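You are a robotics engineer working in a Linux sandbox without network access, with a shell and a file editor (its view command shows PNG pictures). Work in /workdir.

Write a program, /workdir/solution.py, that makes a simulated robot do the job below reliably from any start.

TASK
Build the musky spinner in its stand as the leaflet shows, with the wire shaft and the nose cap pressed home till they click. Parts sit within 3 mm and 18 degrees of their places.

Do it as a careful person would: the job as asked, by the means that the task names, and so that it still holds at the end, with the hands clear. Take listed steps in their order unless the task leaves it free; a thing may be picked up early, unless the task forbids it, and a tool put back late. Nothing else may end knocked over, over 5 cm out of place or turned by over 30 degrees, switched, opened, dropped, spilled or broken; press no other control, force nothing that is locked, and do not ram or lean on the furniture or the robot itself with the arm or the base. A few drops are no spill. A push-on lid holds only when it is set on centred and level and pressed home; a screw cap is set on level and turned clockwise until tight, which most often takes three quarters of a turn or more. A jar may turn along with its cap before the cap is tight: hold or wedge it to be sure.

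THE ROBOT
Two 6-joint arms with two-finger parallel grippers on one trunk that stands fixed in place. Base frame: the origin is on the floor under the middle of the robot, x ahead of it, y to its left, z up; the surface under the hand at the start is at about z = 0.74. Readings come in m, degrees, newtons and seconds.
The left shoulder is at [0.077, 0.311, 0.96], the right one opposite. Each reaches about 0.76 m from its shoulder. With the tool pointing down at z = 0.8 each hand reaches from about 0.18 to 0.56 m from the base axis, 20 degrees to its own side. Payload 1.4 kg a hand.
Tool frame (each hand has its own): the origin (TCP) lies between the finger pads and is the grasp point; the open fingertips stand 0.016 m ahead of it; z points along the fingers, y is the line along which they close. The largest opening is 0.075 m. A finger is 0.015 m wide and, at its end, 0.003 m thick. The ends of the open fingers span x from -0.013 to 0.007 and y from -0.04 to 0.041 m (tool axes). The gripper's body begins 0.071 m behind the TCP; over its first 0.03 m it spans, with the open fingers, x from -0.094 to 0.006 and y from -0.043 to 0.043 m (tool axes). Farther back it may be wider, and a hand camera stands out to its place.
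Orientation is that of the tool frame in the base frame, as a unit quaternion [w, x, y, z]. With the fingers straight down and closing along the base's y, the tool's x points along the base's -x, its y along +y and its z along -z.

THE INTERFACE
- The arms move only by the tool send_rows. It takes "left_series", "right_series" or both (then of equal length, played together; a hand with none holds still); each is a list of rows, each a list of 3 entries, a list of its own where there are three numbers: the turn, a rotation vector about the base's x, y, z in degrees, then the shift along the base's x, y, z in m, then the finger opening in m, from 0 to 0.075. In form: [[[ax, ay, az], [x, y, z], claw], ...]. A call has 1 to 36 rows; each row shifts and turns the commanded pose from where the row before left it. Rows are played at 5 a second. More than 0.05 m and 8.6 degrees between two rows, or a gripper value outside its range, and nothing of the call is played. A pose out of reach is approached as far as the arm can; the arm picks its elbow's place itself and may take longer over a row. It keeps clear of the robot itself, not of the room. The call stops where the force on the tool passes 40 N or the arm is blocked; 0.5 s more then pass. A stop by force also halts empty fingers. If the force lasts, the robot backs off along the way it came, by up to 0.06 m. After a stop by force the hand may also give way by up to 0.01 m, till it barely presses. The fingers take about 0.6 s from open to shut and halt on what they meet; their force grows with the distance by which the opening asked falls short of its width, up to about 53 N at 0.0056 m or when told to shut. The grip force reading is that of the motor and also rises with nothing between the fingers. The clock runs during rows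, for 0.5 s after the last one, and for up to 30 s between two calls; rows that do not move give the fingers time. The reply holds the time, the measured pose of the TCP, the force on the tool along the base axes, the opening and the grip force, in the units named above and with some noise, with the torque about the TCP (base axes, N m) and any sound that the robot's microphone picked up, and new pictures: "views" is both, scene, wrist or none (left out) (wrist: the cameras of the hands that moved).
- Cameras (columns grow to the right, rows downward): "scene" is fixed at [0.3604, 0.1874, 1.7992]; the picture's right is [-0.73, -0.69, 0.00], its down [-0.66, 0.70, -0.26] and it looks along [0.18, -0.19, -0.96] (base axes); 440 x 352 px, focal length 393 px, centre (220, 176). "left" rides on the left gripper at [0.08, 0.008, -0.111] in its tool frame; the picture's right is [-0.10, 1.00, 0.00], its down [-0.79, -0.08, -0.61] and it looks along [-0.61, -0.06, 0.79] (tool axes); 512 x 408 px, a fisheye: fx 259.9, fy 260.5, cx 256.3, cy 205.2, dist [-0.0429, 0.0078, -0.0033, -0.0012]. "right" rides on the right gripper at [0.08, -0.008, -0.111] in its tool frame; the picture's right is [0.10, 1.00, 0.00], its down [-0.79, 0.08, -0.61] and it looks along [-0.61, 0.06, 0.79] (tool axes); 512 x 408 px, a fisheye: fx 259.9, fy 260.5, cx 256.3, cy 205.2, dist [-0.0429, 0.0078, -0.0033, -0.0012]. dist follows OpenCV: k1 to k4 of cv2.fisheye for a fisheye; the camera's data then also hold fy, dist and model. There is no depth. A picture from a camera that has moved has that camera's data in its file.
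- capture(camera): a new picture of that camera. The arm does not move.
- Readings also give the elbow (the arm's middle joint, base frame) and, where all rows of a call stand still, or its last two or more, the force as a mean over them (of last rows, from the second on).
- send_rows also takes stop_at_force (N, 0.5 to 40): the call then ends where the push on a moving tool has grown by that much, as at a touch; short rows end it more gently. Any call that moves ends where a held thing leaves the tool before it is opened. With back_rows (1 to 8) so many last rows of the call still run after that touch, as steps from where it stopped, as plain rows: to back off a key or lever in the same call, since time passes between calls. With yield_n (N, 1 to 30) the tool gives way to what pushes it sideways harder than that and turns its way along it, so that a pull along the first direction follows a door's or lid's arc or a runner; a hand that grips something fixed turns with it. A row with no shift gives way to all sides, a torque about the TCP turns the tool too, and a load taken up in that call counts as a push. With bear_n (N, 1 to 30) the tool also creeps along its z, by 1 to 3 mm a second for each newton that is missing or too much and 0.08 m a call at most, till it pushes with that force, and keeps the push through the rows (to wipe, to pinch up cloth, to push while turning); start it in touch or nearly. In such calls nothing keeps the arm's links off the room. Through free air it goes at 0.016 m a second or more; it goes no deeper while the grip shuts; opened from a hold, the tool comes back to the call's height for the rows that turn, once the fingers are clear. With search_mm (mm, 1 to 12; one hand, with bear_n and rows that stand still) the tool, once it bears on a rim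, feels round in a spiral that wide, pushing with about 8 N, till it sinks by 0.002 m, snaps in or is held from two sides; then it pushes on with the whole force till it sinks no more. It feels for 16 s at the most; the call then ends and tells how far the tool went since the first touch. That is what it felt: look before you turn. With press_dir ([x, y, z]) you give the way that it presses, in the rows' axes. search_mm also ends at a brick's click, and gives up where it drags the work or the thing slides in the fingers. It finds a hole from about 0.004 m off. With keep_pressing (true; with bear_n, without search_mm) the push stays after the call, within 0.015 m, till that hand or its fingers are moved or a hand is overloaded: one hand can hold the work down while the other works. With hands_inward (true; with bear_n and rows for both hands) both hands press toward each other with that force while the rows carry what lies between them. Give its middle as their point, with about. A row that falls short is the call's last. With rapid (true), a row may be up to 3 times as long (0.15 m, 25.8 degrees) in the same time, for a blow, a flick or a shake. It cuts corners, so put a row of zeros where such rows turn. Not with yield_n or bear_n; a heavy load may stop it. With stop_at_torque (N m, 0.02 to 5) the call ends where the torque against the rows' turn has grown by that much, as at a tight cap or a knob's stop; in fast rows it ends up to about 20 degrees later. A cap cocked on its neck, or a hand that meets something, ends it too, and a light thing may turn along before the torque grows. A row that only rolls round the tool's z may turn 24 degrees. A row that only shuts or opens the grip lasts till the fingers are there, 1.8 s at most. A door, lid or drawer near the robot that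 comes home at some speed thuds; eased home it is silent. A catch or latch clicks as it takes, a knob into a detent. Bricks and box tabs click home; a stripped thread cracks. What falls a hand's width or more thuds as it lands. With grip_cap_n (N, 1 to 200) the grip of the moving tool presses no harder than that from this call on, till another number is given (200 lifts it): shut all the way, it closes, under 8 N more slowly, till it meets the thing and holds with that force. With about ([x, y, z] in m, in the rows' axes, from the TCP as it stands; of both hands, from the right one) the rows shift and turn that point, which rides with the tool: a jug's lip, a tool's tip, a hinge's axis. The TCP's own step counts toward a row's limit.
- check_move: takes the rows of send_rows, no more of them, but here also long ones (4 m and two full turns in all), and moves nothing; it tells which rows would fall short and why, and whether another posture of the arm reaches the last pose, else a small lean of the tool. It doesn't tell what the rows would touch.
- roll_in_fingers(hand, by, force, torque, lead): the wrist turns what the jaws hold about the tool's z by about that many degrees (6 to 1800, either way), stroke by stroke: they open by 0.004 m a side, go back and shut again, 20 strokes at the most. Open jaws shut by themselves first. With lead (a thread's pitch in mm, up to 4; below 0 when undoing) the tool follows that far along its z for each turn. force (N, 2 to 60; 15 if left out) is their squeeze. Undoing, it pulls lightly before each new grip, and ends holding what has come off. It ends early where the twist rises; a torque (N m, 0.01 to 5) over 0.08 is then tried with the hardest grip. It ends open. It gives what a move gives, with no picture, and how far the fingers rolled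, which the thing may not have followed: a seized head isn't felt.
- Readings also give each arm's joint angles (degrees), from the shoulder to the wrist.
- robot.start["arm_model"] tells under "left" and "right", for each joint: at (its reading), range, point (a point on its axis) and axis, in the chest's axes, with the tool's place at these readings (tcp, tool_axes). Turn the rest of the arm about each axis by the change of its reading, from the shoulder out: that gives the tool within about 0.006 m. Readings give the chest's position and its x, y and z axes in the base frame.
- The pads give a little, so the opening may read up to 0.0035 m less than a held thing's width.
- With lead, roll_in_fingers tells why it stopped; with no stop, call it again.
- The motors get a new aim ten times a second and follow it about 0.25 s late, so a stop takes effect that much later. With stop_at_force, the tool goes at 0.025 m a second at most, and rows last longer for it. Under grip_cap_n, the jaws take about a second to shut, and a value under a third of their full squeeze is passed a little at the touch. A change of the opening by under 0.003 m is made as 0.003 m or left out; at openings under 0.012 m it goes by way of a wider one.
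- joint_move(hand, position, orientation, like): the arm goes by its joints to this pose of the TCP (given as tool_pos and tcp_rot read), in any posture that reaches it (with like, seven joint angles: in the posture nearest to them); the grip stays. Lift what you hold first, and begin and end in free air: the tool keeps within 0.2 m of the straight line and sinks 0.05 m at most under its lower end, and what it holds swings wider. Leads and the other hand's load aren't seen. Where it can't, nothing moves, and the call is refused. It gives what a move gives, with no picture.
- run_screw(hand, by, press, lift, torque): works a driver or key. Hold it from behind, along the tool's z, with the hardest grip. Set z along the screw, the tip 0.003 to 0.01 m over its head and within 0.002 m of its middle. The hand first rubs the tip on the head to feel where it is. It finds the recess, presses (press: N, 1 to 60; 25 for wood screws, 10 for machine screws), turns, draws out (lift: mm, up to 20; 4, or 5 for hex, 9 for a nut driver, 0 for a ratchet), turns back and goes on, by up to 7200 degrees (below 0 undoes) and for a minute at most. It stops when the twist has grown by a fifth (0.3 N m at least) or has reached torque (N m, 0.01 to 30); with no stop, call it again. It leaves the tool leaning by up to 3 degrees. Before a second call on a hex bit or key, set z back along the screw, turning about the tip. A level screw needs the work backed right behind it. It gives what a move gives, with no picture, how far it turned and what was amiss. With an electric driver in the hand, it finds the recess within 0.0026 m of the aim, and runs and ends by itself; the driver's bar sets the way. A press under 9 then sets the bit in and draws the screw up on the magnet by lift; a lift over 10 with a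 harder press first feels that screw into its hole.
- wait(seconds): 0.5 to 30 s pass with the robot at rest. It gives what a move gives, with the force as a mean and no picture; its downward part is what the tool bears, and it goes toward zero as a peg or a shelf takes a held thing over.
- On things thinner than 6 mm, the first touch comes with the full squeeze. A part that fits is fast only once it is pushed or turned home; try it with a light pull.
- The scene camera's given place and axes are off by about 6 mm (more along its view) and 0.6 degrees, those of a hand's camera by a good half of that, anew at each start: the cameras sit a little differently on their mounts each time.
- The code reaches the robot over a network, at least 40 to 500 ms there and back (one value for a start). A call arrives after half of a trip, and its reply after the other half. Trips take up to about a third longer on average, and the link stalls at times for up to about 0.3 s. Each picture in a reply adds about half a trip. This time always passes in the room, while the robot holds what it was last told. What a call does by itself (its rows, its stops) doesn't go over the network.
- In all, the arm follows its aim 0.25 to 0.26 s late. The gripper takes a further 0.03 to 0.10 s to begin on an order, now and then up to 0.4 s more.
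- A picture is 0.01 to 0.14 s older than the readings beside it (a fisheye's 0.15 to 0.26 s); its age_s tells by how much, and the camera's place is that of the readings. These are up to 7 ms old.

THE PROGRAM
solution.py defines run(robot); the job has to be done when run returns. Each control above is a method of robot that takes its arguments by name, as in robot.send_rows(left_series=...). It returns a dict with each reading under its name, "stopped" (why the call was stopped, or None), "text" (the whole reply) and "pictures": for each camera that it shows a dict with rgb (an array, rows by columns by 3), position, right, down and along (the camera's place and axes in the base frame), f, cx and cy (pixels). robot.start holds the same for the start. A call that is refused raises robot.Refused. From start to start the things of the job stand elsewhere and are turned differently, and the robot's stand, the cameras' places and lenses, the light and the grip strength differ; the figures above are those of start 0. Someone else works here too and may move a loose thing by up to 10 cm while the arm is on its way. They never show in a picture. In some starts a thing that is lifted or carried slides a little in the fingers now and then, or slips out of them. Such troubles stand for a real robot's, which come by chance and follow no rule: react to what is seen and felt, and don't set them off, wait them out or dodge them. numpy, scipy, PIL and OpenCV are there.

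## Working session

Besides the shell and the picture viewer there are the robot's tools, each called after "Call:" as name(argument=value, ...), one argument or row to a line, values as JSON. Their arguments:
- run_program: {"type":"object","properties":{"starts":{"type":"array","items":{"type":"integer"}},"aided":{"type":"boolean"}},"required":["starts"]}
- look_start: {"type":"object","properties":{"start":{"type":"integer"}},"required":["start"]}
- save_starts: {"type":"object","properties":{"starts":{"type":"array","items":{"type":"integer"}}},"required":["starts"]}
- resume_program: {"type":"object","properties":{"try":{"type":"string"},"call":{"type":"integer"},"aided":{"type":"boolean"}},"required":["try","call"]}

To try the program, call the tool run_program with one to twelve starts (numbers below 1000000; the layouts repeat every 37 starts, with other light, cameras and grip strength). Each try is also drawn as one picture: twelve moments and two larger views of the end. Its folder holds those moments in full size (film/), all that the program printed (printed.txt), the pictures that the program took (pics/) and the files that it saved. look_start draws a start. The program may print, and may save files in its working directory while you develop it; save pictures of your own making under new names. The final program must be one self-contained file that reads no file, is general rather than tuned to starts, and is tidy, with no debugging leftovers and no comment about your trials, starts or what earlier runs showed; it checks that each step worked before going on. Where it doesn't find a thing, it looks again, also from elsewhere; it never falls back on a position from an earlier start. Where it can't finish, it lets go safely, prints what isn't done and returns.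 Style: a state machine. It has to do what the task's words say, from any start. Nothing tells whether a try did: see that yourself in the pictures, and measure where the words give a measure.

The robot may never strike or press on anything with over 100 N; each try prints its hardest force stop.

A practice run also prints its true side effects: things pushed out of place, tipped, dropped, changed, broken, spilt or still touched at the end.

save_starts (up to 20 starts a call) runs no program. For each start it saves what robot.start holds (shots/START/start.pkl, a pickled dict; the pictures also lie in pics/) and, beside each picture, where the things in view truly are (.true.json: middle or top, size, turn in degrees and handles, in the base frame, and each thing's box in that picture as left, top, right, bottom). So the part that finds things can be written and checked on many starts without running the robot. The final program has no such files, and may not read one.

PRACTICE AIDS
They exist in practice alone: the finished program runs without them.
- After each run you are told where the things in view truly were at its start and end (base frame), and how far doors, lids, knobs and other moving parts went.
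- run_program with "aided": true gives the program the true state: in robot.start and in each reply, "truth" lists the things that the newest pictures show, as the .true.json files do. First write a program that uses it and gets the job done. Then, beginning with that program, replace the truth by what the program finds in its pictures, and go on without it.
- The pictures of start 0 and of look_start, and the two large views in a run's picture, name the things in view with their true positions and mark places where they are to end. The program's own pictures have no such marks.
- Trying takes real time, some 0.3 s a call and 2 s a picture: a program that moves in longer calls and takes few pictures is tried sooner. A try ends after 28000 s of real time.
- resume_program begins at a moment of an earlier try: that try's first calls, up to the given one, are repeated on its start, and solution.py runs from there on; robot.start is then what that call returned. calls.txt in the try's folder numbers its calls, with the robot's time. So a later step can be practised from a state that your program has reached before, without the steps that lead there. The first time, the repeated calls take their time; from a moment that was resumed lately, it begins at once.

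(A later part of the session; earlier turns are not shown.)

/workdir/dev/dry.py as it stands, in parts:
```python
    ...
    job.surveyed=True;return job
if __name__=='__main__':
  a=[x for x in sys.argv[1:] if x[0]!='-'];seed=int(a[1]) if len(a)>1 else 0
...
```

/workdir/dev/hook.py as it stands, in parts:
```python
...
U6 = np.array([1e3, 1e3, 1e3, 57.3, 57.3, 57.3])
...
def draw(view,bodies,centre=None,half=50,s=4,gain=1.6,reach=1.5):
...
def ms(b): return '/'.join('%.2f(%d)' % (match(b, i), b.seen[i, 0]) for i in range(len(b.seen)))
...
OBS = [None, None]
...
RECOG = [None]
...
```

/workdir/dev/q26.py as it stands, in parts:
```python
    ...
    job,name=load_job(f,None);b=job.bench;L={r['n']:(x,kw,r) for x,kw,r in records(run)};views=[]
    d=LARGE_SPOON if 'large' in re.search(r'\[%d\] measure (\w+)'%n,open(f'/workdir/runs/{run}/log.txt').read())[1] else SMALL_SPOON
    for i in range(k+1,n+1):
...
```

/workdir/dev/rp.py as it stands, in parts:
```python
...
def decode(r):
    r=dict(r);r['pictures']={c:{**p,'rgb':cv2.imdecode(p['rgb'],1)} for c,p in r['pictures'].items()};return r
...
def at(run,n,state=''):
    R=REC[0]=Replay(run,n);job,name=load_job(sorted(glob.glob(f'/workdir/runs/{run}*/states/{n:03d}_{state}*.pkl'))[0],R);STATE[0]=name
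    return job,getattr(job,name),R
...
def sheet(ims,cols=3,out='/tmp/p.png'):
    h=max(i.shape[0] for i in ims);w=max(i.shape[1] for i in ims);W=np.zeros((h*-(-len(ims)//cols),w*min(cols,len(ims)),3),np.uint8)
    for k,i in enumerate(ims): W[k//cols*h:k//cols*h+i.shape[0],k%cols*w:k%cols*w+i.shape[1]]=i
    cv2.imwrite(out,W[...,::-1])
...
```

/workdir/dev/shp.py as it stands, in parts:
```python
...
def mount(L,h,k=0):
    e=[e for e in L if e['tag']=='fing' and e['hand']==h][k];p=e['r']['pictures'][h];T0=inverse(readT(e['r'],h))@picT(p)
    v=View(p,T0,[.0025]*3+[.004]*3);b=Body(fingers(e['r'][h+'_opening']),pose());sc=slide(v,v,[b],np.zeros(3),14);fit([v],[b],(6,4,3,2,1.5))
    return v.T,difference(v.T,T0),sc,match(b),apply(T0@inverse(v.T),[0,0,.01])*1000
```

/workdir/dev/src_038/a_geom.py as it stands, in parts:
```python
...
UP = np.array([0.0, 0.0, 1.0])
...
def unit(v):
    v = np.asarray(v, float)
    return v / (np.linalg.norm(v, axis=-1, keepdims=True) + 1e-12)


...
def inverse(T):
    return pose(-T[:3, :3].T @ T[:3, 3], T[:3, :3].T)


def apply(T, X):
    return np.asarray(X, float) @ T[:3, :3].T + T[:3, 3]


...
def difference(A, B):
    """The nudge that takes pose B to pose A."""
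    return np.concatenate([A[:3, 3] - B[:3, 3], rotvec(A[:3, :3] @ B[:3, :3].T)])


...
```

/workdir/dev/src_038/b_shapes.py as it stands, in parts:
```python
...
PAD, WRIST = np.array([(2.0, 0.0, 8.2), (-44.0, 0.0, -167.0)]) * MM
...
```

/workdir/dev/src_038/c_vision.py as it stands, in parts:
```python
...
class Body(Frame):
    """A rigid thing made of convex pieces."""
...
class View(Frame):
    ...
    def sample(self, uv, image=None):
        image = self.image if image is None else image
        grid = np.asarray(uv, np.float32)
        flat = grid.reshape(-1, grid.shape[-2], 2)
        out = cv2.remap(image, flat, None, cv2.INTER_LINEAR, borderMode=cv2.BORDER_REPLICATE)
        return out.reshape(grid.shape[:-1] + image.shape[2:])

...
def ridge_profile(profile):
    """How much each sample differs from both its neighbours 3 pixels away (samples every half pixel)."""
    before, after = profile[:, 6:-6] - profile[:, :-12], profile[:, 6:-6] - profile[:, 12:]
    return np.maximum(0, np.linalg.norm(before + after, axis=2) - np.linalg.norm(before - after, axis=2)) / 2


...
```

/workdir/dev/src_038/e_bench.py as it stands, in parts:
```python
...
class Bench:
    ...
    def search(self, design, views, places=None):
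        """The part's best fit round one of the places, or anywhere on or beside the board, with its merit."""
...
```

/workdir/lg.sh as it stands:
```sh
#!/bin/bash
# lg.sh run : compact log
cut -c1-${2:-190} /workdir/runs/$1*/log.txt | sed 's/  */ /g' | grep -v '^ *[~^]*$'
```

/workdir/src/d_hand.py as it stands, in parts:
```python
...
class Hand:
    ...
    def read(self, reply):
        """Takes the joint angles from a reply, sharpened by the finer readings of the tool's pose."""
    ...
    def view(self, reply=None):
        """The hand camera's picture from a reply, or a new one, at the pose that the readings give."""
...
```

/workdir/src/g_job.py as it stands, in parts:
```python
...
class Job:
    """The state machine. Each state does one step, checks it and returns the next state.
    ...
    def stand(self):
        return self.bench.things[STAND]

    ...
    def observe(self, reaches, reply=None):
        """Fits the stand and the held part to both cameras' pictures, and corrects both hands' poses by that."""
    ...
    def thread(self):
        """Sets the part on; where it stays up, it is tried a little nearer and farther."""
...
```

```bash
cd /workdir/dev; cat > q43.py <<'EOF'
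from rp import *
ims=[]
for arg in sys.argv[1:]:
    run,n=arg.split(':');n=int(n)
    job,state,R=at(run,n,'align');h=job.hand
    job.observe((7,5,3,2,1.5))
    v=OBS[0];fingers,col=OBS[1];part=RECOG[0]
    print(arg,job.part.name,h.name,'centre in tool',apply(h.held.T,UP*job.part.pinch_height)*1e3,'fingers',ms(fingers))
    ims.append(draw(v[1],None,h.pads,22,7));ims.append(draw(v[1],[fingers,Body(part.pieces,part.T)],h.pads,22,7))
sheet(ims,4)
EOF
grep -n "align" ../runs/039_start69/log.txt | sed -n 9,10p; grep -n "align" ../runs/038_start47/log.txt | sed -n 6p
python3 q43.py 040_start75:240 040_start75:558 040_start75:522 040_start75:138 039_start69:$(grep "align second red" ../runs/039_start69/log.txt | head -1 | sed 's/\[\([0-9]*\)\].*/\1/') 038_start47:$(grep "align green" ../runs/038_start47/log.txt | head -1 | sed 's/\[\([0-9]*\)\].*/\1/') 2>&1 | grep -v TEXT
```

```text
240:[422] t=949 cpu=152 align second red bead 
274:[487] t=1133 cpu=185 align small twin spoon 
164:[291] t=657 cpu=122 align green bead 
   [242] obs foot [  2.11   3.6  279.39] tilt 0.4 part 0.50(20) [ 0.02  0.03 -0.  ] col 0.88(68)/0.97(152) [ 0.34 -0.35 -0.12] w 221 109deg
040_start75:240 first red bead left centre in tool [1.86 0.06 6.94] fingers 0.98(119)/0.81(42)
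   [560] obs foot [  0.98   2.06 277.66] tilt 0.3 part 0.65(20) [-0.   -0.02  0.09] col 0.74(97)/0.95(185) [ 0.11  0.13 -0.41] w 220 111deg
040_start75:558 green bead left centre in tool [ 2.82 -0.01  8.12] fingers 0.97(119)/0.47(38)
   [524] obs foot [  0.86   1.75 279.07] tilt 0.5 part 0.87(31)/0.74(19) [-0.39  0.28 -0.04] col 0.87(63)/0.91(163) [-0.96  1.76 -0.25] w 218 112deg
040_start75:522 brass body left centre in tool [ 3.36 -0.03  8.33] fingers 0.94(110)/1.00(33)
   [140] obs foot [ -0.42   4.43 276.63] tilt 1.1 part 0.77(91)/0.91(58) [-0.08 -0.   -0.13] col 0.89(37)/0.89(115) [ 0.05 -0.07 -0.11] w 223 111deg
040_start75:138 skirt left centre in tool [ 1.69 -0.56  8.73] fingers 0.98(111)/0.25(4)
   [424] obs foot [  0.49  -0.6  277.81] tilt 0.5 part 0.48(23) [-0.02 -0.05  0.05] col 0.81(170)/0.82(225) [-0.75  1.08  0.44] w 220 108deg
039_start69:422 second red bead left centre in tool [ 3.4  -0.19  9.06] fingers 0.98(128)/0.92(38)
   [293] obs foot [ -1.16   2.87 278.15] tilt 0.3 part 0.53(17) [-0.09  0.02 -0.67] col 0.93(98)/0.83(190) [ 0.74 -0.    0.42] w 222 112deg
038_start47:291 green bead left centre in tool [2.31 0.01 8.52] fingers 0.97(115)/0.93(42)
```

View /tmp/p.png

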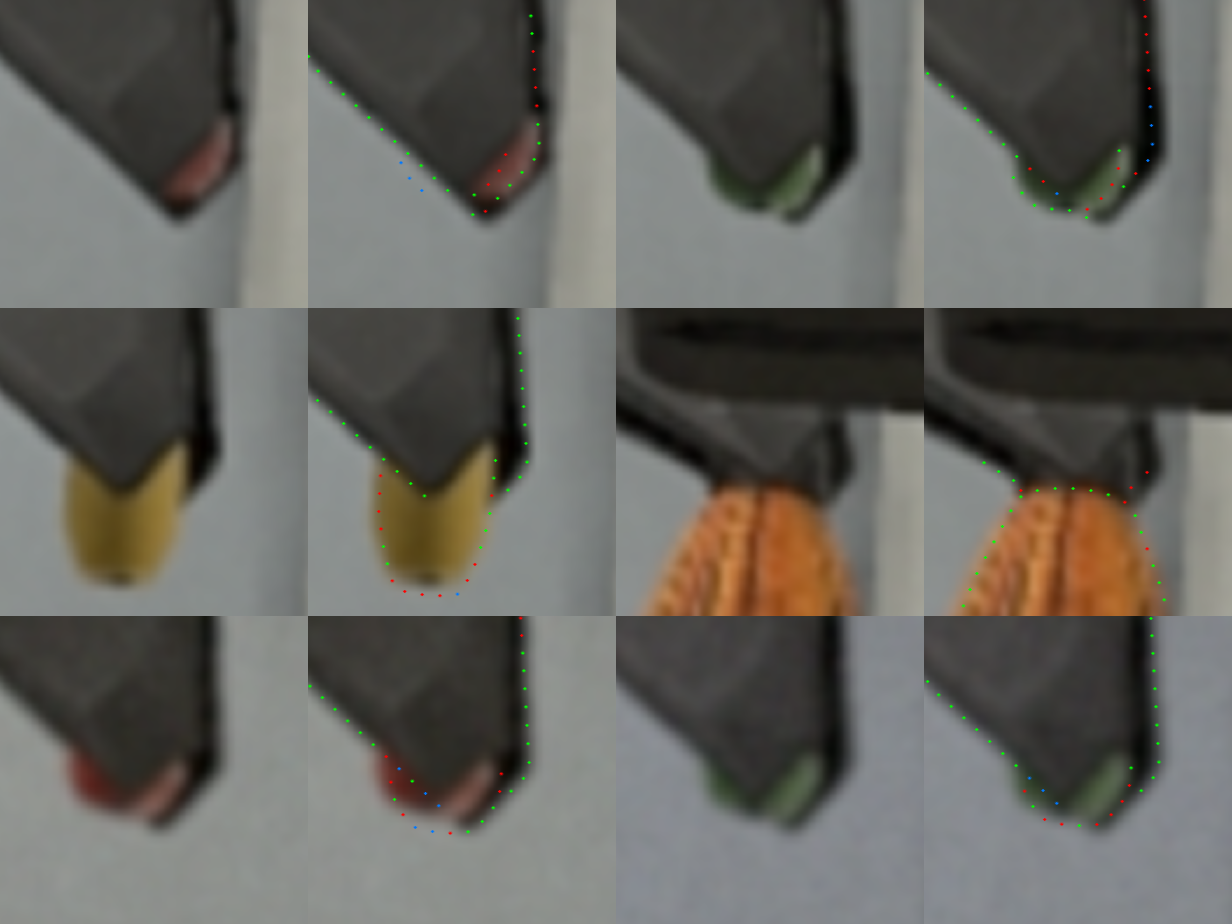

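```bash
cd /workdir/dev; cat > q44.py <<'EOF'
from rp import *
ims=[]
_o=Job.observe
def o(job,*a):
    _o(job,*a);h=job.hand
    v=OBS[0];fingers,col=OBS[1];part=RECOG[0]
    print('      centre in tool',apply(h.held.T,UP*job.part.pinch_height)*1e3,'fingers',ms(fingers),'op %.1f'%(h.opening*1e3),'watcher shift',difference(v[1].T,v[1].tool@v[1].hand.mount)*U6)
    ims.append(np.vstack([draw(v[1],[fingers,Body(part.pieces,part.T),col],h.pads-UP*.005,(20,26),6),draw(v[0],[fingers,Body(part.pieces,part.T),col],h.pads-UP*.005,(20,26),6)]))
Job.observe=o
for arg in sys.argv[1:]:
    run,n=arg.split(':');n=int(n)
    job,state,R=at(run,n,'align');state()
sheet(ims,6)
EOF
python3 q44.py 040_start75:558 040_start75:240  2>&1 | grep -v TEXT
```

```text
   [560] obs foot [  0.98   2.06 277.66] tilt 0.3 part 0.65(20) [-0.   -0.02  0.09] col 0.74(97)/0.95(185) [ 0.11  0.13 -0.41] w 220 111deg
      centre in tool [ 2.82 -0.01  8.12] fingers 0.97(119)/0.47(38) op 12.6 watcher shift [-0.22  0.78 -0.56 -0.08 -0.1   0.05]
   [562] obs foot [ -0.43   1.39 274.03] tilt 0.2 part 0.65(20) [-0.   -0.01  0.  ] col 0.75(100)/0.92(186) [ 0.5  -0.45 -0.07] 
      centre in tool [ 2.82 -0.02  8.11] fingers 0.97(119)/0.55(42) op 12.6 watcher shift [ 0.23 -0.07 -0.15 -0.01 -0.01 -0.03]
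   [564] obs foot [ -1.27   1.07 270.24] tilt 0.1 part 0.65(20) [-0.01 -0.01  0.02] col 0.80(105)/0.93(187) [ 0.66 -0.78 -0.51] 
      centre in tool [ 2.8  -0.04  8.1 ] fingers 0.97(119)/0.83(42) op 12.6 watcher shift [ 0.45 -0.32 -0.54 -0.    0.07 -0.07]
   [566] obs foot [ -0.75   0.61 266.57] tilt 0.2 part 0.65(20) [ 0.  0. -0.] col 0.82(111)/0.93(187) [ 0.4  -0.08 -0.32] 
      centre in tool [ 2.8  -0.04  8.1 ] fingers 0.97(119)/0.89(44) op 12.6 watcher shift [ 0.18 -0.11 -0.33  0.01  0.03 -0.03]
   [568] obs foot [ -0.27  -0.46 266.45] tilt 0.1 part 0.65(20) [-0.   -0.01  0.02] col 0.81(111)/0.95(187) [ 0.14 -0.01  0.03] 
      centre in tool [ 2.79 -0.04  8.09] fingers 0.97(119)/0.95(44) op 12.6 watcher shift [ 0.05  0.06 -0.26  0.03  0.   -0.  ]
   [242] obs foot [  2.11   3.6  279.39] tilt 0.4 part 0.50(20) [ 0.02  0.03 -0.  ] col 0.88(68)/0.97(152) [ 0.34 -0.35 -0.12] w 221 109deg
      centre in tool [1.86 0.06 6.94] fingers 0.98(119)/0.81(42) op 12.6 watcher shift [ 0.03  0.57 -0.66 -0.07 -0.09  0.01]
   [244] obs foot [  0.45  -0.33 276.62] tilt 0.3 part 0.53(19) [ 0.01  0.02 -0.01] col 0.90(70)/0.93(152) [ 0.62 -0.56 -0.45] 
      centre in tool [1.86 0.08 6.95] fingers 0.98(119)/0.93(45) op 12.6 watcher shift [ 0.51  0.13 -0.5  -0.01  0.01 -0.06]
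   [246] obs foot [  0.05  -0.02 270.64] tilt 0.3 part 0.53(19) [ 0.01  0.02 -0.01] col 0.95(76)/0.90(152) [ 0.4  -0.22 -0.28] 
      centre in tool [1.88 0.1  6.96] fingers 0.98(119)/0.90(47) op 12.6 watcher shift [ 0.32  0.16 -0.28 -0.01  0.   -0.03]
```

View /tmp/p.png

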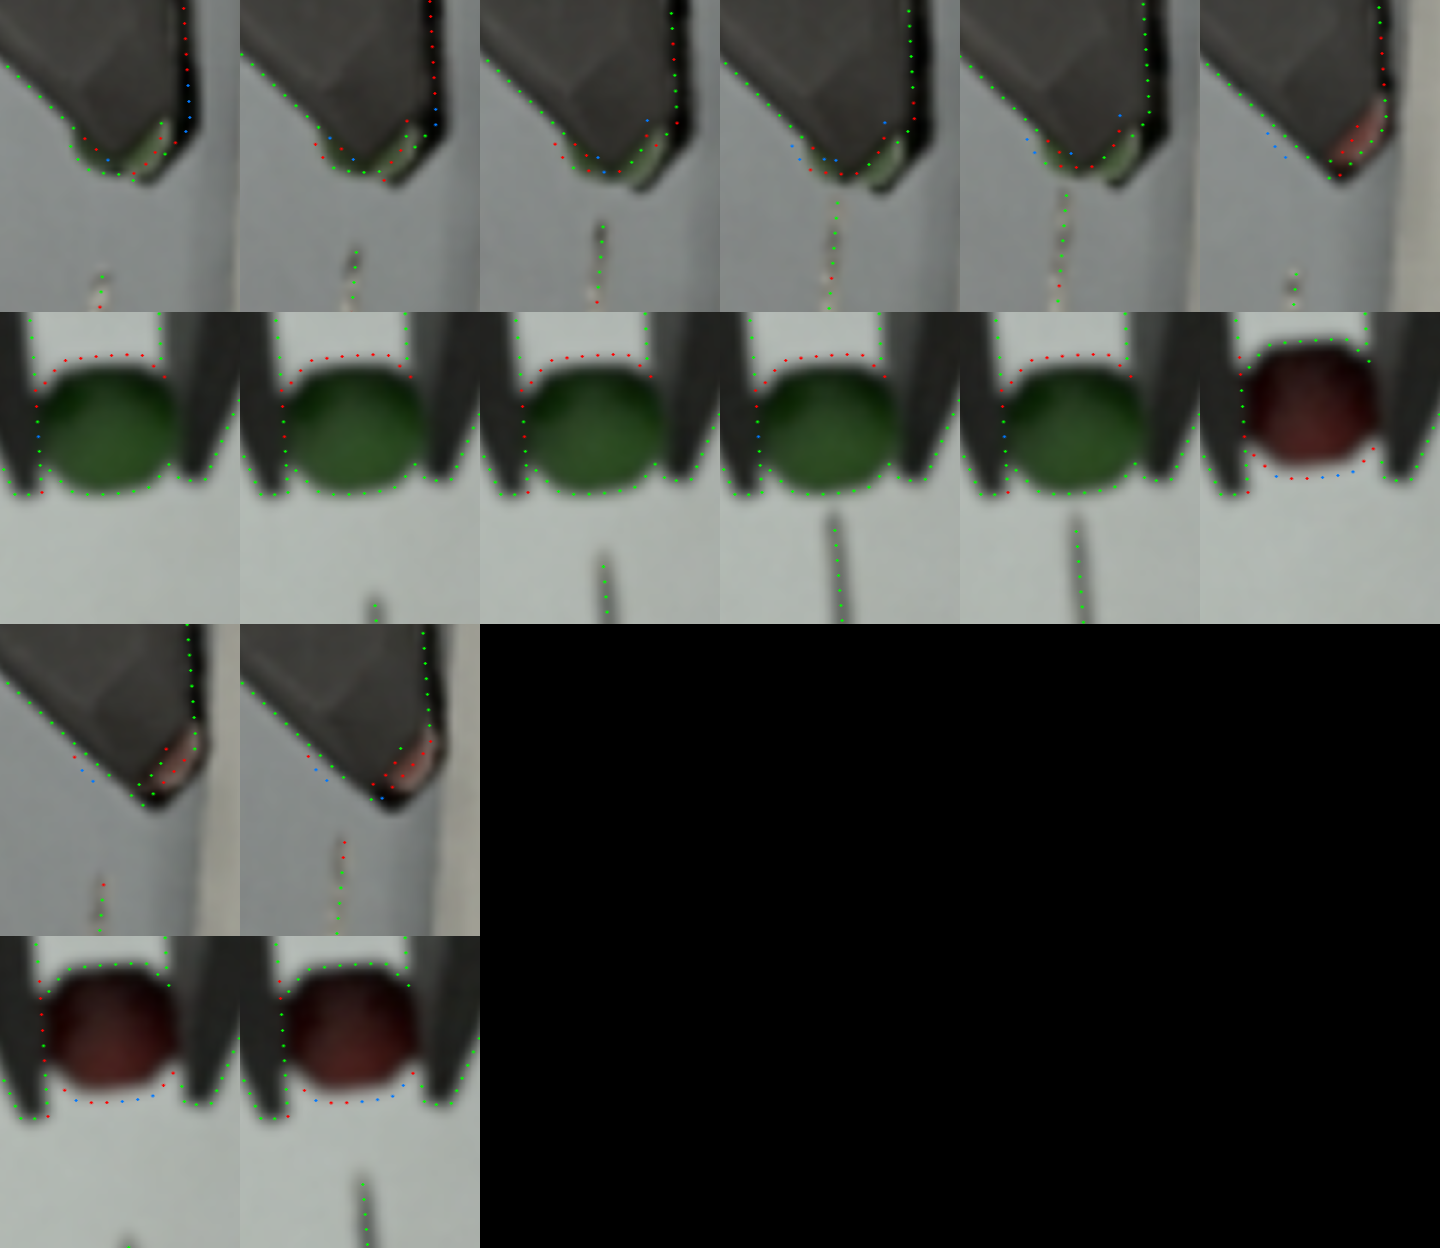

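```bash
cd /workdir; cp -r src dev/src_040; cd dev; cat > q45.py <<'EOF'
from rp import *
import re
LOG=lambda *a:None
MODE=[0]
_fe=find_edges
def find_edges(view, o, reach):
    uv, normal = o.uv[o.usable], o.normal[o.usable]
    pad = 3.0 if o.piece.kind == 'wire' else 0.75
    s = np.arange(-reach - 0.5 - pad, reach + 0.51 + pad, 0.5)
    points = uv[:, None] + normal[:, None] * s[:, None]
    along = 0.7 * normal[:, None, ::-1] * [1, -1]
    profile = (view.sample(points + along) + view.sample(points - along)) / 2
    if o.piece.kind == 'wire':
        strength, s = ridge_profile(profile), s[6:-6]
    else:
        step=profile[:, 3:] - profile[:, :-3]
        strength, s = np.linalg.norm(step, axis=2), s[:-3] + 0.75
        if MODE[0] and o.piece.zone is not None: strength=strength*(step.sum(2)>0)
    a, b, c = strength[:, :-2], strength[:, 1:-1], strength[:, 2:]
    score = ((b >= a) & (b > c)) * b / (b + 6 * view.grain) * np.exp(-0.5 * (s[1:-1] / (0.8 * reach)) ** 2)
    rows, best = np.arange(len(uv)), score.argmax(1)
    a, b, c = a[rows, best], b[rows, best], c[rows, best]
    offset = s[1:-1][best] + 0.25 * (a - c) / np.minimum(a - 2 * b + c, -1e-6)
    clear = (score[rows, best] > 0) * np.clip(b / view.grain / 2.5 - 0.6, 0, 1)
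    return np.clip(offset, -reach - 1, reach + 1), clear
def replay(run,n,m):
    job,state,R=at(run,n,'align');h=job.hand;first=True
    while True:
        if first: job.observe((7,5,3,2,1.5));first=False
        else:
            name,kw,r=R.L[R.n+1];R.n+=1;r=decode(r);h.read(r);job.observe((4,2.5,2,1.5),r)
        if R.n>=m: break
    T=inverse(job.stand.T)@h.T@h.held.T
    depth=unit((h.T[:3,:3]@(PAD-h.mount[:3,3]))*[1,1,0])
    return T[:3,3]@depth*1e3,T[2,3]*1e3,ms(OBS[1][0]),ms(RECOG[0]),h.name,depth
if __name__=='__main__':
  for run in sys.argv[1:]:
    L=open(f'/workdir/runs/{run}/log.txt').read()
    for m in re.finditer(r'\[(\d+)\] t=\S+ cpu=\S+ align ([a-z ]+?) *\n((?:   .*\n)*)\[(\d+)\] t=\S+ cpu=\S+ thread.*\n((?:   .*\n)*)',L):
        out=[]
        for MODE[0] in (0,1):
            try: out.append(replay(run,int(m[1]),int(m[4])))
            except Exception as e: out.append((99,99,repr(e)[:40],'','',0))
        on=re.search(r'is_on offset (.*)',m[5])
        print(run,m[1],m[2][:12],out[0][4],'ddepth %.1f dz %.1f'%(out[1][0]-out[0][0],out[1][1]-out[0][1]),'fing',out[0][2],'->',out[1][2],'part',out[0][3][-8:],out[1][3][-8:],'STIR'*('STIR' in m[5]),on and on[1],flush=True)
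EOF
(python3 q45.py 040_start75 040_start127 040_start85 > /tmp/a1.txt 2>&1 &  python3 q45.py 040_start108 040_start99 034_start56 > /tmp/a2.txt 2>&1; wait); cat /tmp/a1.txt /tmp/a2.txt | awk '{d=$0; if (match(d,/ddepth [-0-9.]+/)) {v=substr(d,RSTART+7,RLENGTH-7)+0; if (v>0.35||v<-0.35|| d ~ /STIR/) print}}' | cut -c5-190; cat /tmp/a1.txt /tmp/a2.txt | wc -l
```

```text
start75 287 first red be right ddepth 0.0 dz 0.0 fing 0.93(117)/0.93(40) -> 0.93(117)/0.93(40) part 0.94(18) 0.94(18) STIR None
start75 296 first red be right ddepth 0.0 dz 0.0 fing 0.93(117)/0.93(41) -> 0.93(117)/0.93(41) part 1.00(18) 1.00(18) STIR None
start75 305 first red be right ddepth 0.0 dz 0.0 fing 0.95(117)/0.93(41) -> 0.95(117)/0.93(41) part 0.94(18) 0.94(18) STIR None
start75 316 first red be right ddepth 0.0 dz 0.0 fing 0.95(117)/0.93(40) -> 0.95(117)/0.93(40) part 0.94(18) 0.94(18) STIR [  4.09 258.81] tug 3.7
start75 326 first red be right ddepth 0.0 dz 0.0 fing 0.94(117)/0.93(43) -> 0.94(117)/0.93(43) part 0.94(18) 0.94(18) STIR [  1.83 259.92] tug -6.2
start75 347 first red be right ddepth 0.0 dz 0.0 fing 0.93(117)/0.98(45) -> 0.93(117)/0.98(45) part 0.94(18) 0.94(18) STIR None
start75 356 first red be right ddepth 0.0 dz 0.0 fing 0.94(117)/0.98(42) -> 0.94(117)/0.98(42) part 0.94(18) 0.94(18) STIR None
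start75 365 first red be right ddepth 0.0 dz 0.0 fing 0.94(117)/0.98(46) -> 0.94(117)/0.98(46) part 0.94(18) 0.94(18) STIR None
start75 388 first red be right ddepth 0.0 dz 0.0 fing 0.94(117)/0.98(46) -> 0.94(117)/0.98(46) part 0.94(18) 0.94(18) STIR None
start75 415 first red be right ddepth 0.0 dz 0.0 fing 0.93(117)/0.95(40) -> 0.93(117)/0.95(40) part 1.00(18) 1.00(18) STIR None
start75 424 first red be right ddepth 0.0 dz 0.0 fing 0.95(117)/0.95(40) -> 0.95(117)/0.95(40) part 1.00(18) 1.00(18) STIR None
start75 433 first red be right ddepth 0.0 dz 0.0 fing 0.94(117)/0.95(40) -> 0.94(117)/0.95(40) part 1.00(18) 1.00(18) STIR None
start75 444 first red be right ddepth 0.0 dz 0.0 fing 0.95(117)/0.93(40) -> 0.95(117)/0.93(40) part 0.94(18) 0.94(18) STIR [  3.48 259.17] tug 3.9
start75 454 first red be right ddepth 0.0 dz 0.0 fing 0.94(116)/0.91(43) -> 0.94(116)/0.91(43) part 1.00(18) 1.00(18) STIR None
start75 558 green bead left ddepth 0.0 dz 0.0 fing 0.97(119)/0.95(44) -> 0.97(119)/0.95(44) part 0.65(20) 0.65(20) STIR [  4.15 256.73] tug 4.2
start127 134 skirt right ddepth 0.0 dz 0.0 fing 0.94(117)/0.75(9) -> 0.94(117)/0.75(9) part 0.88(60) 0.88(60) STIR None
start127 145 skirt right ddepth 0.0 dz 0.0 fing 0.94(116)/0.83(10) -> 0.94(116)/0.83(10) part 0.92(60) 0.92(60) STIR None
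start127 271 brass body left ddepth 0.0 dz 0.0 fing 0.95(106)/0.93(43) -> 0.95(106)/0.93(43) part 0.67(21) 0.67(21) STIR [  1.57 257.48] tug 3.9
start127 443 second red b right ddepth 0.0 dz 0.0 fing 0.92(124)/0.98(44) -> 0.92(124)/0.98(44) part 0.58(19) 0.58(19) STIR [  0.97 255.81] tug 2.9
start127 592 small twin s left ddepth 0.0 dz 0.0 fing 0.96(113)/0.90(41) -> 0.96(113)/0.90(41) part 0.44(66) 0.44(66) STIR [  1.15 256.89] tug 0.0
start127 628 nose cap left ddepth 0.0 dz 0.0 fing 0.97(112)/0.98(41) -> 0.97(112)/0.98(41) part 0.43(14) 0.43(14) STIR None
start127 637 nose cap left ddepth 0.0 dz 0.0 fing 0.97(112)/1.00(44) -> 0.97(112)/1.00(44) part 0.43(14) 0.43(14) STIR None
start85 108 skirt left ddepth 0.0 dz 0.0 fing 0.95(108)/1.00(12) -> 0.95(108)/1.00(12) part 0.59(61) 0.59(61) STIR [  0.74 254.93] tug 0.0
start85 147 bullet weigh right ddepth 0.0 dz 0.0 fing 0.95(108)/0.94(34) -> 0.95(108)/0.94(34) part 0.50(22) 0.50(22) STIR [  2.2  258.84] tug 0.0
start85 199 first red be right ddepth 0.0 dz 0.0 fing 0.97(116)/0.91(43) -> 0.97(116)/0.91(43) part 1.00(17) 1.00(17) STIR [  2.05 255.89] tug 3.5
start108 120 skirt left ddepth 0.0 dz 0.0 fing 0.98(105)/1.00(14) -> 0.98(105)/1.00(14) part 0.95(58) 0.95(58) STIR None
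start108 163 bullet weigh left ddepth 0.0 dz 0.0 fing 0.94(109)/0.95(44) -> 0.94(109)/0.95(44) part 0.50(18) 0.50(18) STIR None
start108 176 bullet weigh left ddepth 0.0 dz 0.0 fing 0.92(108)/1.00(41) -> 0.92(108)/1.00(41) part 0.56(18) 0.56(18) STIR None
start108 185 bullet weigh left ddepth 0.0 dz 0.0 fing 0.93(108)/0.98(44) -> 0.93(108)/0.98(44) part 0.50(18) 0.50(18) STIR None
start108 194 bullet weigh left ddepth 0.0 dz 0.0 fing 0.93(108)/1.00(44) -> 0.93(108)/1.00(44) part 0.39(18) 0.39(18) STIR None
start108 203 bullet weigh left ddepth 0.0 dz 0.0 fing 0.92(108)/0.98(44) -> 0.92(108)/0.98(44) part 0.67(18) 0.67(18) STIR [  2.59 260.42] tug 5.7
start108 448 large twin s left ddepth 0.0 dz 0.0 fing 0.94(107)/0.93(43) -> 0.94(107)/0.93(43) part 0.26(88) 0.26(88) STIR None
start108 469 large twin s left ddepth 0.0 dz 0.0 fing 0.94(108)/0.81(36) -> 0.94(108)/0.81(36) part 0.19(88) 0.19(88) STIR None
start108 478 large twin s left ddepth 0.0 dz 0.0 fing 0.95(108)/0.98(43) -> 0.95(108)/0.98(43) part 0.32(88) 0.32(88) STIR [  2.64 255.85] tug 0.0
start108 580 large twin s left ddepth 0.0 dz 0.0 fing 0.96(107)/0.42(35) -> 0.96(107)/0.42(35) part 0.29(84) 0.29(84) STIR [  1.39 254.85] tug 0.0
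start108 789 nose cap left ddepth 0.0 dz 0.0 fing 0.98(100)/0.93(43) -> 0.98(100)/0.93(43) part 0.54(13) 0.54(13) STIR [  0.47 255.13] tug 3.0
start99 399 white bead right ddepth 0.0 dz 0.0 fing 0.97(130)/0.96(45) -> 0.97(130)/0.96(45) part 0.95(21) 0.95(21) STIR [  1.2  256.24] tug 3.1
start56 238 first red be right ddepth 0.0 dz 0.0 fing 0.93(122)/0.93(44) -> 0.93(122)/0.93(44) part 1.00(22) 1.00(22) STIR [  2.53 254.38] tug 3.6
start56 273 brass body left ddepth 0.0 dz 0.0 fing 0.96(124)/1.00(43) -> 0.96(124)/1.00(43) part 0.61(18) 0.61(18) STIR [  0.56 256.98] tug 3.2
start56 310 green bead right ddepth 0.0 dz 0.0 fing 0.93(121)/1.00(53) -> 0.93(121)/1.00(53) part 1.00(18) 1.00(18) STIR [  1.3  256.57] tug 2.8
start56 453 second red b right ddepth 0.0 dz 0.0 fing 0.90(123)/0.94(51) -> 0.90(123)/0.94(51) part 0.95(22) 0.95(22) STIR [  1.22 252.05] tug 3.0
start56 492 small twin s left ddepth 0.0 dz 0.0 fing 0.94(129)/0.93(42) -> 0.94(129)/0.93(42) part 0.46(68) 0.46(68) STIR None
843
```

```bash
cd /workdir/dev; sed -i 's/^def replay(run,n,m):/import rp; rp.find_edges=find_edges; rp.LOG=LOG\ndef replay(run,n,m):/' q45.py
(python3 q45.py 040_start75 040_start127 040_start85 > /tmp/a1.txt 2>&1 &  python3 q45.py 040_start108 040_start99 034_start56 > /tmp/a2.txt 2>&1; wait); cat /tmp/a1.txt /tmp/a2.txt | awk '{d=$0; if (match(d,/ddepth [-0-9.]+/)) {v=substr(d,RSTART+7,RLENGTH-7)+0; if (v>0.25||v<-0.25) print}}' | cut -c5-190; cat /tmp/a1.txt /tmp/a2.txt | wc -l
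```

```text
start75 240 first red be left ddepth 3.0 dz -1.4 fing 0.98(119)/0.91(47) -> 0.96(119)/1.00(47) part 0.53(19) 0.53(19)  [  2.8  254.42] tug 3.9
start75 558 green bead left ddepth 1.2 dz -0.9 fing 0.97(119)/0.95(44) -> 0.97(119)/0.43(44) part 0.65(20) 0.65(20) STIR [  4.15 256.73] tug 4.2
start99 441 second red b left ddepth 0.3 dz -0.1 fing 0.98(121)/0.76(34) -> 0.98(121)/0.62(34) part 0.80(20) 0.80(20)  [  0.85 252.85] tug 3.2
93
```

```bash
cd /workdir; ./lg.sh 040_start108 200 | grep -v TEXT | cut -c1-170 | awk -F'[][]' '($2>=150 && $2<=260) || ($2>=425 && $2<=600)'
```

```text
 [150] check 0.78(87)/0.82(62) [-0.51 -0.62 0.68 -0.08 0.04 0. ] yaw -30
[150] t=325 cpu=56 choose skirt 
[150] t=325 cpu=58 fetch bullet weight left lean 57 cost 0.5 q [ 34. 26. 142. -40. 115. 23.]
 [152] register 167 [-0.44 0.33 0.34] part 0.82(41) [0.07 0.09 0. ]
 [152] register 167 [-0.44 0.33 0.34] part 0.82(41) [0.07 0.09 0. ]
 [159] held 0.89(35) [-0.36 -0. -0.23 0. 0.01 -0. ] opening 14.6
[159] t=344 cpu=58 offer bullet weight 
[163] t=350 cpu=59 align bullet weight 
 [165] obs foot [ 1.6 1.09 279.26] tilt 0.4 part 0.86(35)/0.34(18) [-0.17 0.1 0.05] col 1.00(54)/0.85(139) [-0.27 0.54 0.07] w 217 111deg
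 [167] obs foot [ -0.52 -0.89 274.85] tilt 0.3 part 0.77(35)/0.39(18) [-0.07 0.01 0.02] col 1.00(57)/0.88(139) [ 0.22 0.16 -0.1 ] 
 [169] obs foot [ -1.2 -0.16 268.57] tilt 0.3 part 0.71(35)/0.67(18) [-0.07 -0.02 0.02] col 1.00(62)/0.86(138) [ 0.4 0.41 -0.16] 
 [171] obs foot [ -1.73 -1.18 268.32] tilt 0.2 part 0.74(35)/0.61(18) [-0.06 -0.02 -0.01] col 1.00(62)/0.87(138) [ 0.1 -0.1 -0.04] 
 [173] obs foot [ -0.48 0.55 267.31] tilt 0.4 part 0.72(36)/0.50(18) [-0.1 -0. 0.01] col 0.99(63)/0.90(138) [-0.15 -0.12 0.12] 
[173] t=360 cpu=62 thread bullet weight 
 [175] STIR 0.0018000000000000002 [-59.25 -15.87 272.85]
[176] t=370 cpu=62 align bullet weight 
 [178] obs foot [ 1.23 0.57 272.61] tilt 0.1 part 0.66(35)/0.53(18) [-0.23 0.06 -0.01] col 1.00(59)/0.87(136) [-0.37 -0.11 0.33] w 215 111deg
 [180] obs foot [ 1.4 -0.08 274.38] tilt 0.2 part 0.66(35)/0.56(18) [-0.06 0.02 0.01] col 0.99(58)/0.88(136) [-0.16 -0.12 0.24] 
 [182] obs foot [ 1.24 -0.56 271.99] tilt 0.1 part 0.60(35)/0.56(18) [-0.04 0. 0.01] col 1.00(59)/0.89(136) [ 0.12 -0.18 -0.07] 
[182] t=376 cpu=66 thread bullet weight 
 [184] STIR 0.0018000000000000002 [-60.12 -17.88 272.05]
[185] t=387 cpu=66 align bullet weight 
 [187] obs foot [ 0.74 -2.8 274.15] tilt 0.4 part 0.66(35)/0.50(18) [-0.04 -0.02 -0.03] col 1.00(57)/0.86(136) [ 0.18 0.41 -0.04] w 212 111deg
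 [189] obs foot [ -0.48 -0.38 275.24] tilt 0.1 part 0.66(35)/0.54(18) [ 0.12 -0.07 -0.01] col 1.00(57)/0.89(136) [ 0.08 0.06 -0.01] 
 [191] obs foot [ -1.14 1.72 269.22] tilt 0.5 part 0.66(35)/0.50(18) [ 0.06 -0.07 0.01] col 0.98(62)/0.87(136) [ 0. 0.02 -0.2 ] 
[191] t=393 cpu=71 thread bullet weight 
 [193] STIR 0.0018000000000000002 [-62.11 -14.48 272.77]
[194] t=405 cpu=71 align bullet weight 
 [196] obs foot [ -1.23 1.23 278.34] tilt 0.5 part 0.69(35)/0.50(18) [-0.05 0.04 0.01] col 0.98(55)/0.89(136) [-0.29 -0.31 0.26] w 216 112deg
 [198] obs foot [ 2.07 -1.64 273.4 ] tilt 0.3 part 0.63(35)/0.39(18) [ 0.07 -0.03 -0. ] col 1.00(58)/0.87(136) [ 0.15 -0.2 0.08] 
 [200] obs foot [ 2.42 -2.85 270.98] tilt 0.3 part 0.60(35)/0.39(18) [-0.02 -0.01 -0.02] col 0.98(60)/0.86(136) [ 0.09 0.19 -0.11] 
[200] t=411 cpu=74 thread bullet weight 
 [202] STIR 0.0018000000000000002 [-56.88 -21.51 271.94]
[203] t=422 cpu=74 align bullet weight 
 [205] obs foot [ 1.49 -3.91 269.86] tilt 0.4 part 0.66(35)/0.44(18) [-0. -0.05 0. ] col 1.00(60)/0.86(136) [ 0.12 0.48 -0.02] w 211 111deg
 [207] obs foot [ -1.88 2.36 276.78] tilt 0.2 part 0.60(35)/0.44(18) [-0.13 0.14 0.03] col 0.98(57)/0.86(136) [-0.1 -0.06 0.06] 
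 [209] obs foot [ -2.99 3.62 271.04] tilt 0.2 part 0.68(35)/0.56(18) [ 0.01 0.02 -0.02] col 0.99(61)/0.87(136) [-0.02 -0.17 0. ] 
 [211] obs foot [ -1.92 2.93 269.16] tilt 0.2 part 0.69(35)/0.67(18) [ 0.03 -0.02 0.01] col 1.00(62)/0.87(136) [-0.03 0.02 0.01] 
[211] t=432 cpu=77 thread bullet weight 
 [213] STIR 0.0018000000000000002 [-62.19 -15.31 268.41]
 [217] is_on offset [ 2.59 260.42] tug 5.7
 [218] TROUBLE the bullet weight does not go on
[218] t=448 cpu=77 recover bullet weight 
 [224] measure stand 0.95(251)/0.95(247) [-62.22 -14.64 -0.32] tilt 0 [ 0.25 0.52 -0.32 -0.1 0.2 0. ]
[224] t=462 cpu=78 offer bullet weight 
[228] t=469 cpu=79 align bullet weight 
 [230] obs foot [ 0.29 0.28 281.43] tilt 0.2 part 0.66(35)/0.48(17) [ 0.04 -0.09 -0. ] col 1.00(53)/0.89(169) [-0.13 0.23 -0.02] w 212 111deg
 [232] obs foot [ 0.93 -0.17 277.37] tilt 0.3 part 0.68(35)/0.47(17) [ 0.02 -0.01 -0.01] col 0.99(55)/0.91(169) [0.02 0.08 0.09] 
 [234] obs foot [ 0.72 0.32 266.73] tilt 0.2 part 0.69(35)/0.35(17) [ 0.04 -0.01 -0.01] col 1.00(63)/0.92(169) [ 0.2 -0.05 0.17] 
[234] t=474 cpu=81 thread bullet weight 
 [239] is_on offset [ 1.28 254.75] tug 3.1
[239] t=484 cpu=81 lower bullet weight 
[244] t=497 cpu=81 release bullet weight 
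[246] t=502 cpu=81 check bullet weight 
 [248] check 0.99(39)/0.96(27) [-0.44 0.05 0.81 0.06 -0.02 0. ] yaw -40
[248] t=502 cpu=81 choose bullet weight 
[248] t=502 cpu=82 fetch first red bead right lean 50 cost 0.4 q [ 13. 20. 142. -29. 62. -24.]
 [250] register 208 [ 0.28 -0.18 -0.04] part 0.85(27) [0.02 0.07 0.02]
 [250] register 206 [ 0.35 -0.23 -0.06] part 0.96(27) [0.03 0.05 0.01]
 [260] held 0.95(21) [-0.19 -0. -0.13 -0. 0. 0. ] opening 12.6
[260] t=522 cpu=83 offer first red bead 
[426] t=860 cpu=112 arrange large twin spoon 
[426] t=860 cpu=112 choose large twin spoon 
 [431] measure large twin spoon 0.83(139)/0.91(129) [-121.04 230.55 9.79] tilt 109 [ 1.6 -0.5 -0.27 -0.81 0.38 -0.05]
[431] t=877 cpu=114 fetch large twin spoon left lean 90 cost 4.6 q [ 16. 68. 48. 83. 94. -16.]
 [434] register 23 [ 1.6 -1.06 -0.29] part 0.79(156) [-0.47 -0.34 0.05]
 [434] register 23 [ 1.6 -1.06 -0.29] part 0.79(156) [-0.47 -0.34 0.05]
 [437] register 15 [-0.33 -0.71 -0.23] part 0.76(181) [-0.7 -0.72 -0.16]
 [437] register 10 [-0.32 0.78 -0.05] part 0.76(181) [-0.66 0.51 -0.19]
 [444] held 0.79(175) [-0.23 0.12 -0.15 -0.08 -0.2 -0.17] opening 10.8
[444] t=906 cpu=115 offer large twin spoon 
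[448] t=920 cpu=116 align large twin spoon 
 [450] obs foot [ -1.68 5.72 316.47] tilt 0.9 part 0.89(174)/0.45(53) [ 0.29 -0.02 0.09] col 1.00(25)/0.88(97) [ 0.56 -0.19 -0.64] w 202 101deg
 [452] obs foot [ 2.54 0.4 274.63] tilt 0.7 part 0.84(174)/0.38(85) [ 0.11 -0.08 0.13] col 0.95(63)/0.89(79) [-0.62 0.32 -0.11] 
 [454] obs foot [ 1.32 0.91 270.66] tilt 0.4 part 0.85(175)/0.29(86) [-0.17 -0.02 -0.09] col 1.00(70)/0.90(77) [-1.4 -0.83 0.04] 
 [456] obs foot [ -1.22 0.11 265.54] tilt 0.1 part 0.85(175)/0.32(88) [-0.01 0.02 -0.01] col 0.99(78)/0.91(75) [ 0.06 0.25 -0.01] 
 [458] obs foot [ -1.26 0.05 265.24] tilt 0.1 part 0.83(174)/0.34(89) [0.05 0.02 0.01] col 0.97(78)/0.93(74) [ 0.23 -0.07 0.02] 
 [460] obs foot [ -0.9 -0.68 265.65] tilt 0.3 part 0.83(175)/0.25(89) [ 0.03 -0. -0. ] col 0.99(78)/0.91(74) [0.03 0.09 0.13] 
 [462] obs foot [ -0.86 -1.58 265.15] tilt 0.5 part 0.85(174)/0.30(89) [ 0.11 -0.03 0.09] col 0.97(78)/0.91(74) [-0.08 0.32 0.05] 
 [464] obs foot [ -0.48 -1.49 266.26] tilt 0.5 part 0.85(174)/0.33(89) [0.03 0. 0.05] col 0.96(75)/0.93(74) [-0.04 0.16 0.06] 
 [466] obs foot [ 0.9 -0.06 268.73] tilt 0.1 part 0.86(174)/0.27(88) [ 0.09 -0.04 0.06] col 1.00(71)/0.93(76) [-0.67 0.07 -0.14] 
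[466] t=941 cpu=121 thread large twin spoon 
 [468] STIR 0.0018000000000000002 [-65. -15.24 272.88]
[469] t=951 cpu=121 align large twin spoon 
 [471] obs foot [ 1.53 1.13 273.78] tilt 0.2 part 0.87(174)/0.30(85) [ 0.17 -0.01 0.1 ] col 1.00(65)/0.91(79) [-0.5 -0.97 0.46] w 190 108deg
 [473] obs foot [ 2.2 0.96 274.25] tilt 0.2 part 0.88(174)/0.24(86) [ 0.22 -0.01 0.13] col 1.00(65)/0.91(79) [-0.39 0.14 0.02] 
 [475] obs foot [ 2.31 -0.53 273.92] tilt 0.2 part 0.90(174)/0.19(88) [ 0.07 -0.01 0.07] col 1.00(65)/0.92(78) [-0.09 0.68 -0.58] 
[475] t=956 cpu=123 thread large twin spoon 
 [477] STIR 0.0018000000000000002 [-65.08 -17.34 275.12]
[478] t=966 cpu=123 align large twin spoon 
 [480] obs foot [ 1.29 -1.02 273.8 ] tilt 0.4 part 0.89(174)/0.16(86) [ 0.08 -0.02 0.07] col 1.00(64)/0.92(79) [ 0.08 -0.45 0.73] w 189 108deg
 [482] obs foot [ 0.06 0.15 275.04] tilt 0.1 part 0.90(174)/0.22(87) [ 0.04 -0.01 -0. ] col 1.00(63)/0.93(80) [-0.05 -0.08 0.08] 
 [484] obs foot [ -0.14 0.38 274.14] tilt 0.5 part 0.89(174)/0.22(88) [ 0.07 -0.04 0.07] col 1.00(64)/0.95(79) [-0.12 0.28 -0.63] 
 [486] obs foot [ -3.91 1.92 265.62] tilt 0.4 part 0.90(174)/0.33(87) [-0.15 0.03 -0.15] col 0.91(78)/0.95(76) [ 1.43 0.09 -0.25] 
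 [488] obs foot [ -3.24 0.91 266.2 ] tilt 0.3 part 0.88(174)/0.34(87) [-0.13 0.02 -0.06] col 0.97(78)/0.93(75) [0.08 0.17 0.12] 
 [490] obs foot [ -2.5 0.25 266.8 ] tilt 0.3 part 0.88(174)/0.32(88) [-0.13 0.02 -0.06] col 1.00(75)/0.92(76) [-0.22 -0.04 -0.03] 
[490] t=978 cpu=126 thread large twin spoon 
 [492] STIR 0.0018000000000000002 [-68.24 -15.82 267.01]
 [495] obs foot [ -2.69 -2.27 255.85] tilt 0.2 part 0.86(174)/0.29(88) [0.05 0.01 0.01] col 0.93(88)/0.91(69) [ 1.31 1.09 -0.27] w 189 111deg
 [495] is_on offset [ 2.64 255.85] tug 0.0
[495] t=986 cpu=127 lower large twin spoon 
[498] t=995 cpu=127 release large twin spoon 
[500] t=999 cpu=127 check large twin spoon 
 [508] check 0.19(114)/0.14(118) None yaw -91
 [508] TROUBLE the large twin spoon is not on the stand
[508] t=1018 cpu=128 recover large twin spoon 
[508] t=1018 cpu=128 find large twin spoon 
 [513] search large twin spoon 0.88 2 [-154.54 16.57 15.81] tilt 111
[513] t=1030 cpu=130 arrange large twin spoon 
[513] t=1030 cpu=130 choose large twin spoon 
 [519] measure large twin spoon 0.84(138)/0.80(137) [-139.15 21.4 9.93] tilt 110 [ 0.26 0.26 0.26 0.42 -1.25 -0.26]
[519] t=1048 cpu=136 fetch large twin spoon left SHIFT lean 112 cost 2.1 q [33. 37. 97. 32. 80. 21.]
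 [521] register 122 [-0.25 -0.31 -0.39] part 0.70(116) [ 0.11 -0.07 0.12]
 [521] register 123 [-0.29 -0.29 -0.55] part 0.71(114) [ 0.1 -0.03 0.09]
 [528] held 0.62(79) [ 0.17 -0.16 0.11 0.44 -0.2 -1.39] opening 2.0
[528] t=1071 cpu=137 set_down large twin spoon 
[534] t=1084 cpu=137 arrange large twin spoon 
[534] t=1084 cpu=137 choose large twin spoon 
 [539] measure large twin spoon 0.73(140)/0.82(136) [-118.48 185.97 9.77] tilt 110 [-0.5 0.37 -1.16 0.08 -0.4 -1.02]
[539] t=1098 cpu=143 fetch large twin spoon left SHIFT lean 100 cost 1.6 q [10. 56. 68. 65. 83. 29.]
 [542] register 38 [ 1.1 0.41 -0.59] part 0.70(164) [-0.66 -0.5 0.09]
 [542] register 36 [1.77 0.34 0.37] part 0.79(163) [-0.56 -0.34 -0.26]
 [552] held 0.82(183) [-0.48 0.17 -0.31 0.28 0.31 0.04] opening 10.8
[552] t=1130 cpu=144 set_down large twin spoon 
[558] t=1143 cpu=144 arrange large twin spoon 
[558] t=1143 cpu=144 choose large twin spoon 
 [563] measure large twin spoon 0.77(138)/0.94(148) [-113.35 193.63 10.58] tilt 111 [ 0.12 -1.61 -0.35 0.16 1.45 0.69]
[563] t=1159 cpu=145 fetch large twin spoon left lean 90 cost 2.4 q [ 26. 65. 54. 77. 99. -32.]
 [566] register 102 [ 0.79 -0.78 -0.94] part 0.62(156) [-0.21 0.27 -0.06]
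 [566] register 96 [ 0.91 -1.27 -0.72] part 0.72(156) [-0.04 0.19 -0.1 ]
 [568] register 93 [-0.5 -0.06 -0.4 ] part 0.73(181) [-0.59 -0.09 0. ]
 [568] register 104 [-1.03 -0.25 -0.6 ] part 0.75(181) [-0.17 0.35 -0.21]
 [575] held 0.83(175) [-0.26 0.12 -0.17 -0.58 0.57 0.41] opening 10.8
[575] t=1188 cpu=147 offer large twin spoon 
[580] t=1203 cpu=148 align large twin spoon 
 [582] obs foot [ 0.21 4.12 313.95] tilt 0.3 part 0.89(175)/0.26(54) [0.26 0.05 0.1 ] col 0.93(27)/0.90(99) [ 0.22 -0.18 0.15] w 204 100deg
 [584] obs foot [ 0.12 2.07 276.72] tilt 0.6 part 0.86(175)/0.29(79) [ 0.02 -0.07 0.11] col 0.89(61)/0.86(86) [ 0.15 -0.55 0.31] 
 [586] obs foot [ -0.74 0.2 269.87] tilt 0.8 part 0.87(175)/0.31(84) [ 0.02 -0.04 0.04] col 0.74(70)/0.86(82) [-0.11 0.14 -0.16] 
[586] t=1210 cpu=149 thread large twin spoon 
 [588] STIR 0.0018000000000000002 [-66.89 -16.62 266.24]
 [591] obs foot [ 1.37 -0.23 254.85] tilt 0.4 part 0.86(174)/0.24(82) [ 0.28 -0. 0.15] col 0.75(88)/0.88(72) [-1.32 -0.85 -0.93] w 195 109deg
 [591] is_on offset [ 1.39 254.85] tug 0.0
[591] t=1219 cpu=150 lower large twin spoon 
[594] t=1228 cpu=150 release large twin spoon 
[596] t=1232 cpu=150 check large twin spoon 
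 [598] check 0.87(141)/0.94(81) [-0.44 0.14 -0.53 0.03 0.14 0.75] yaw 91
[598] t=1232 cpu=150 choose large twin spoon 
[598] t=1232 cpu=152 fetch white bead right lean 50 cost 0.5 q [ 13. 29. 128. -28. 69. -16.]
 [600] register 279 [0.67 0.51 0.44] part 0.77(27) [-0.04 0.04 -0. ]
 [600] register 281 [0.61 0.52 0.56] part 0.77(27) [0. 0.08 0.01]
```

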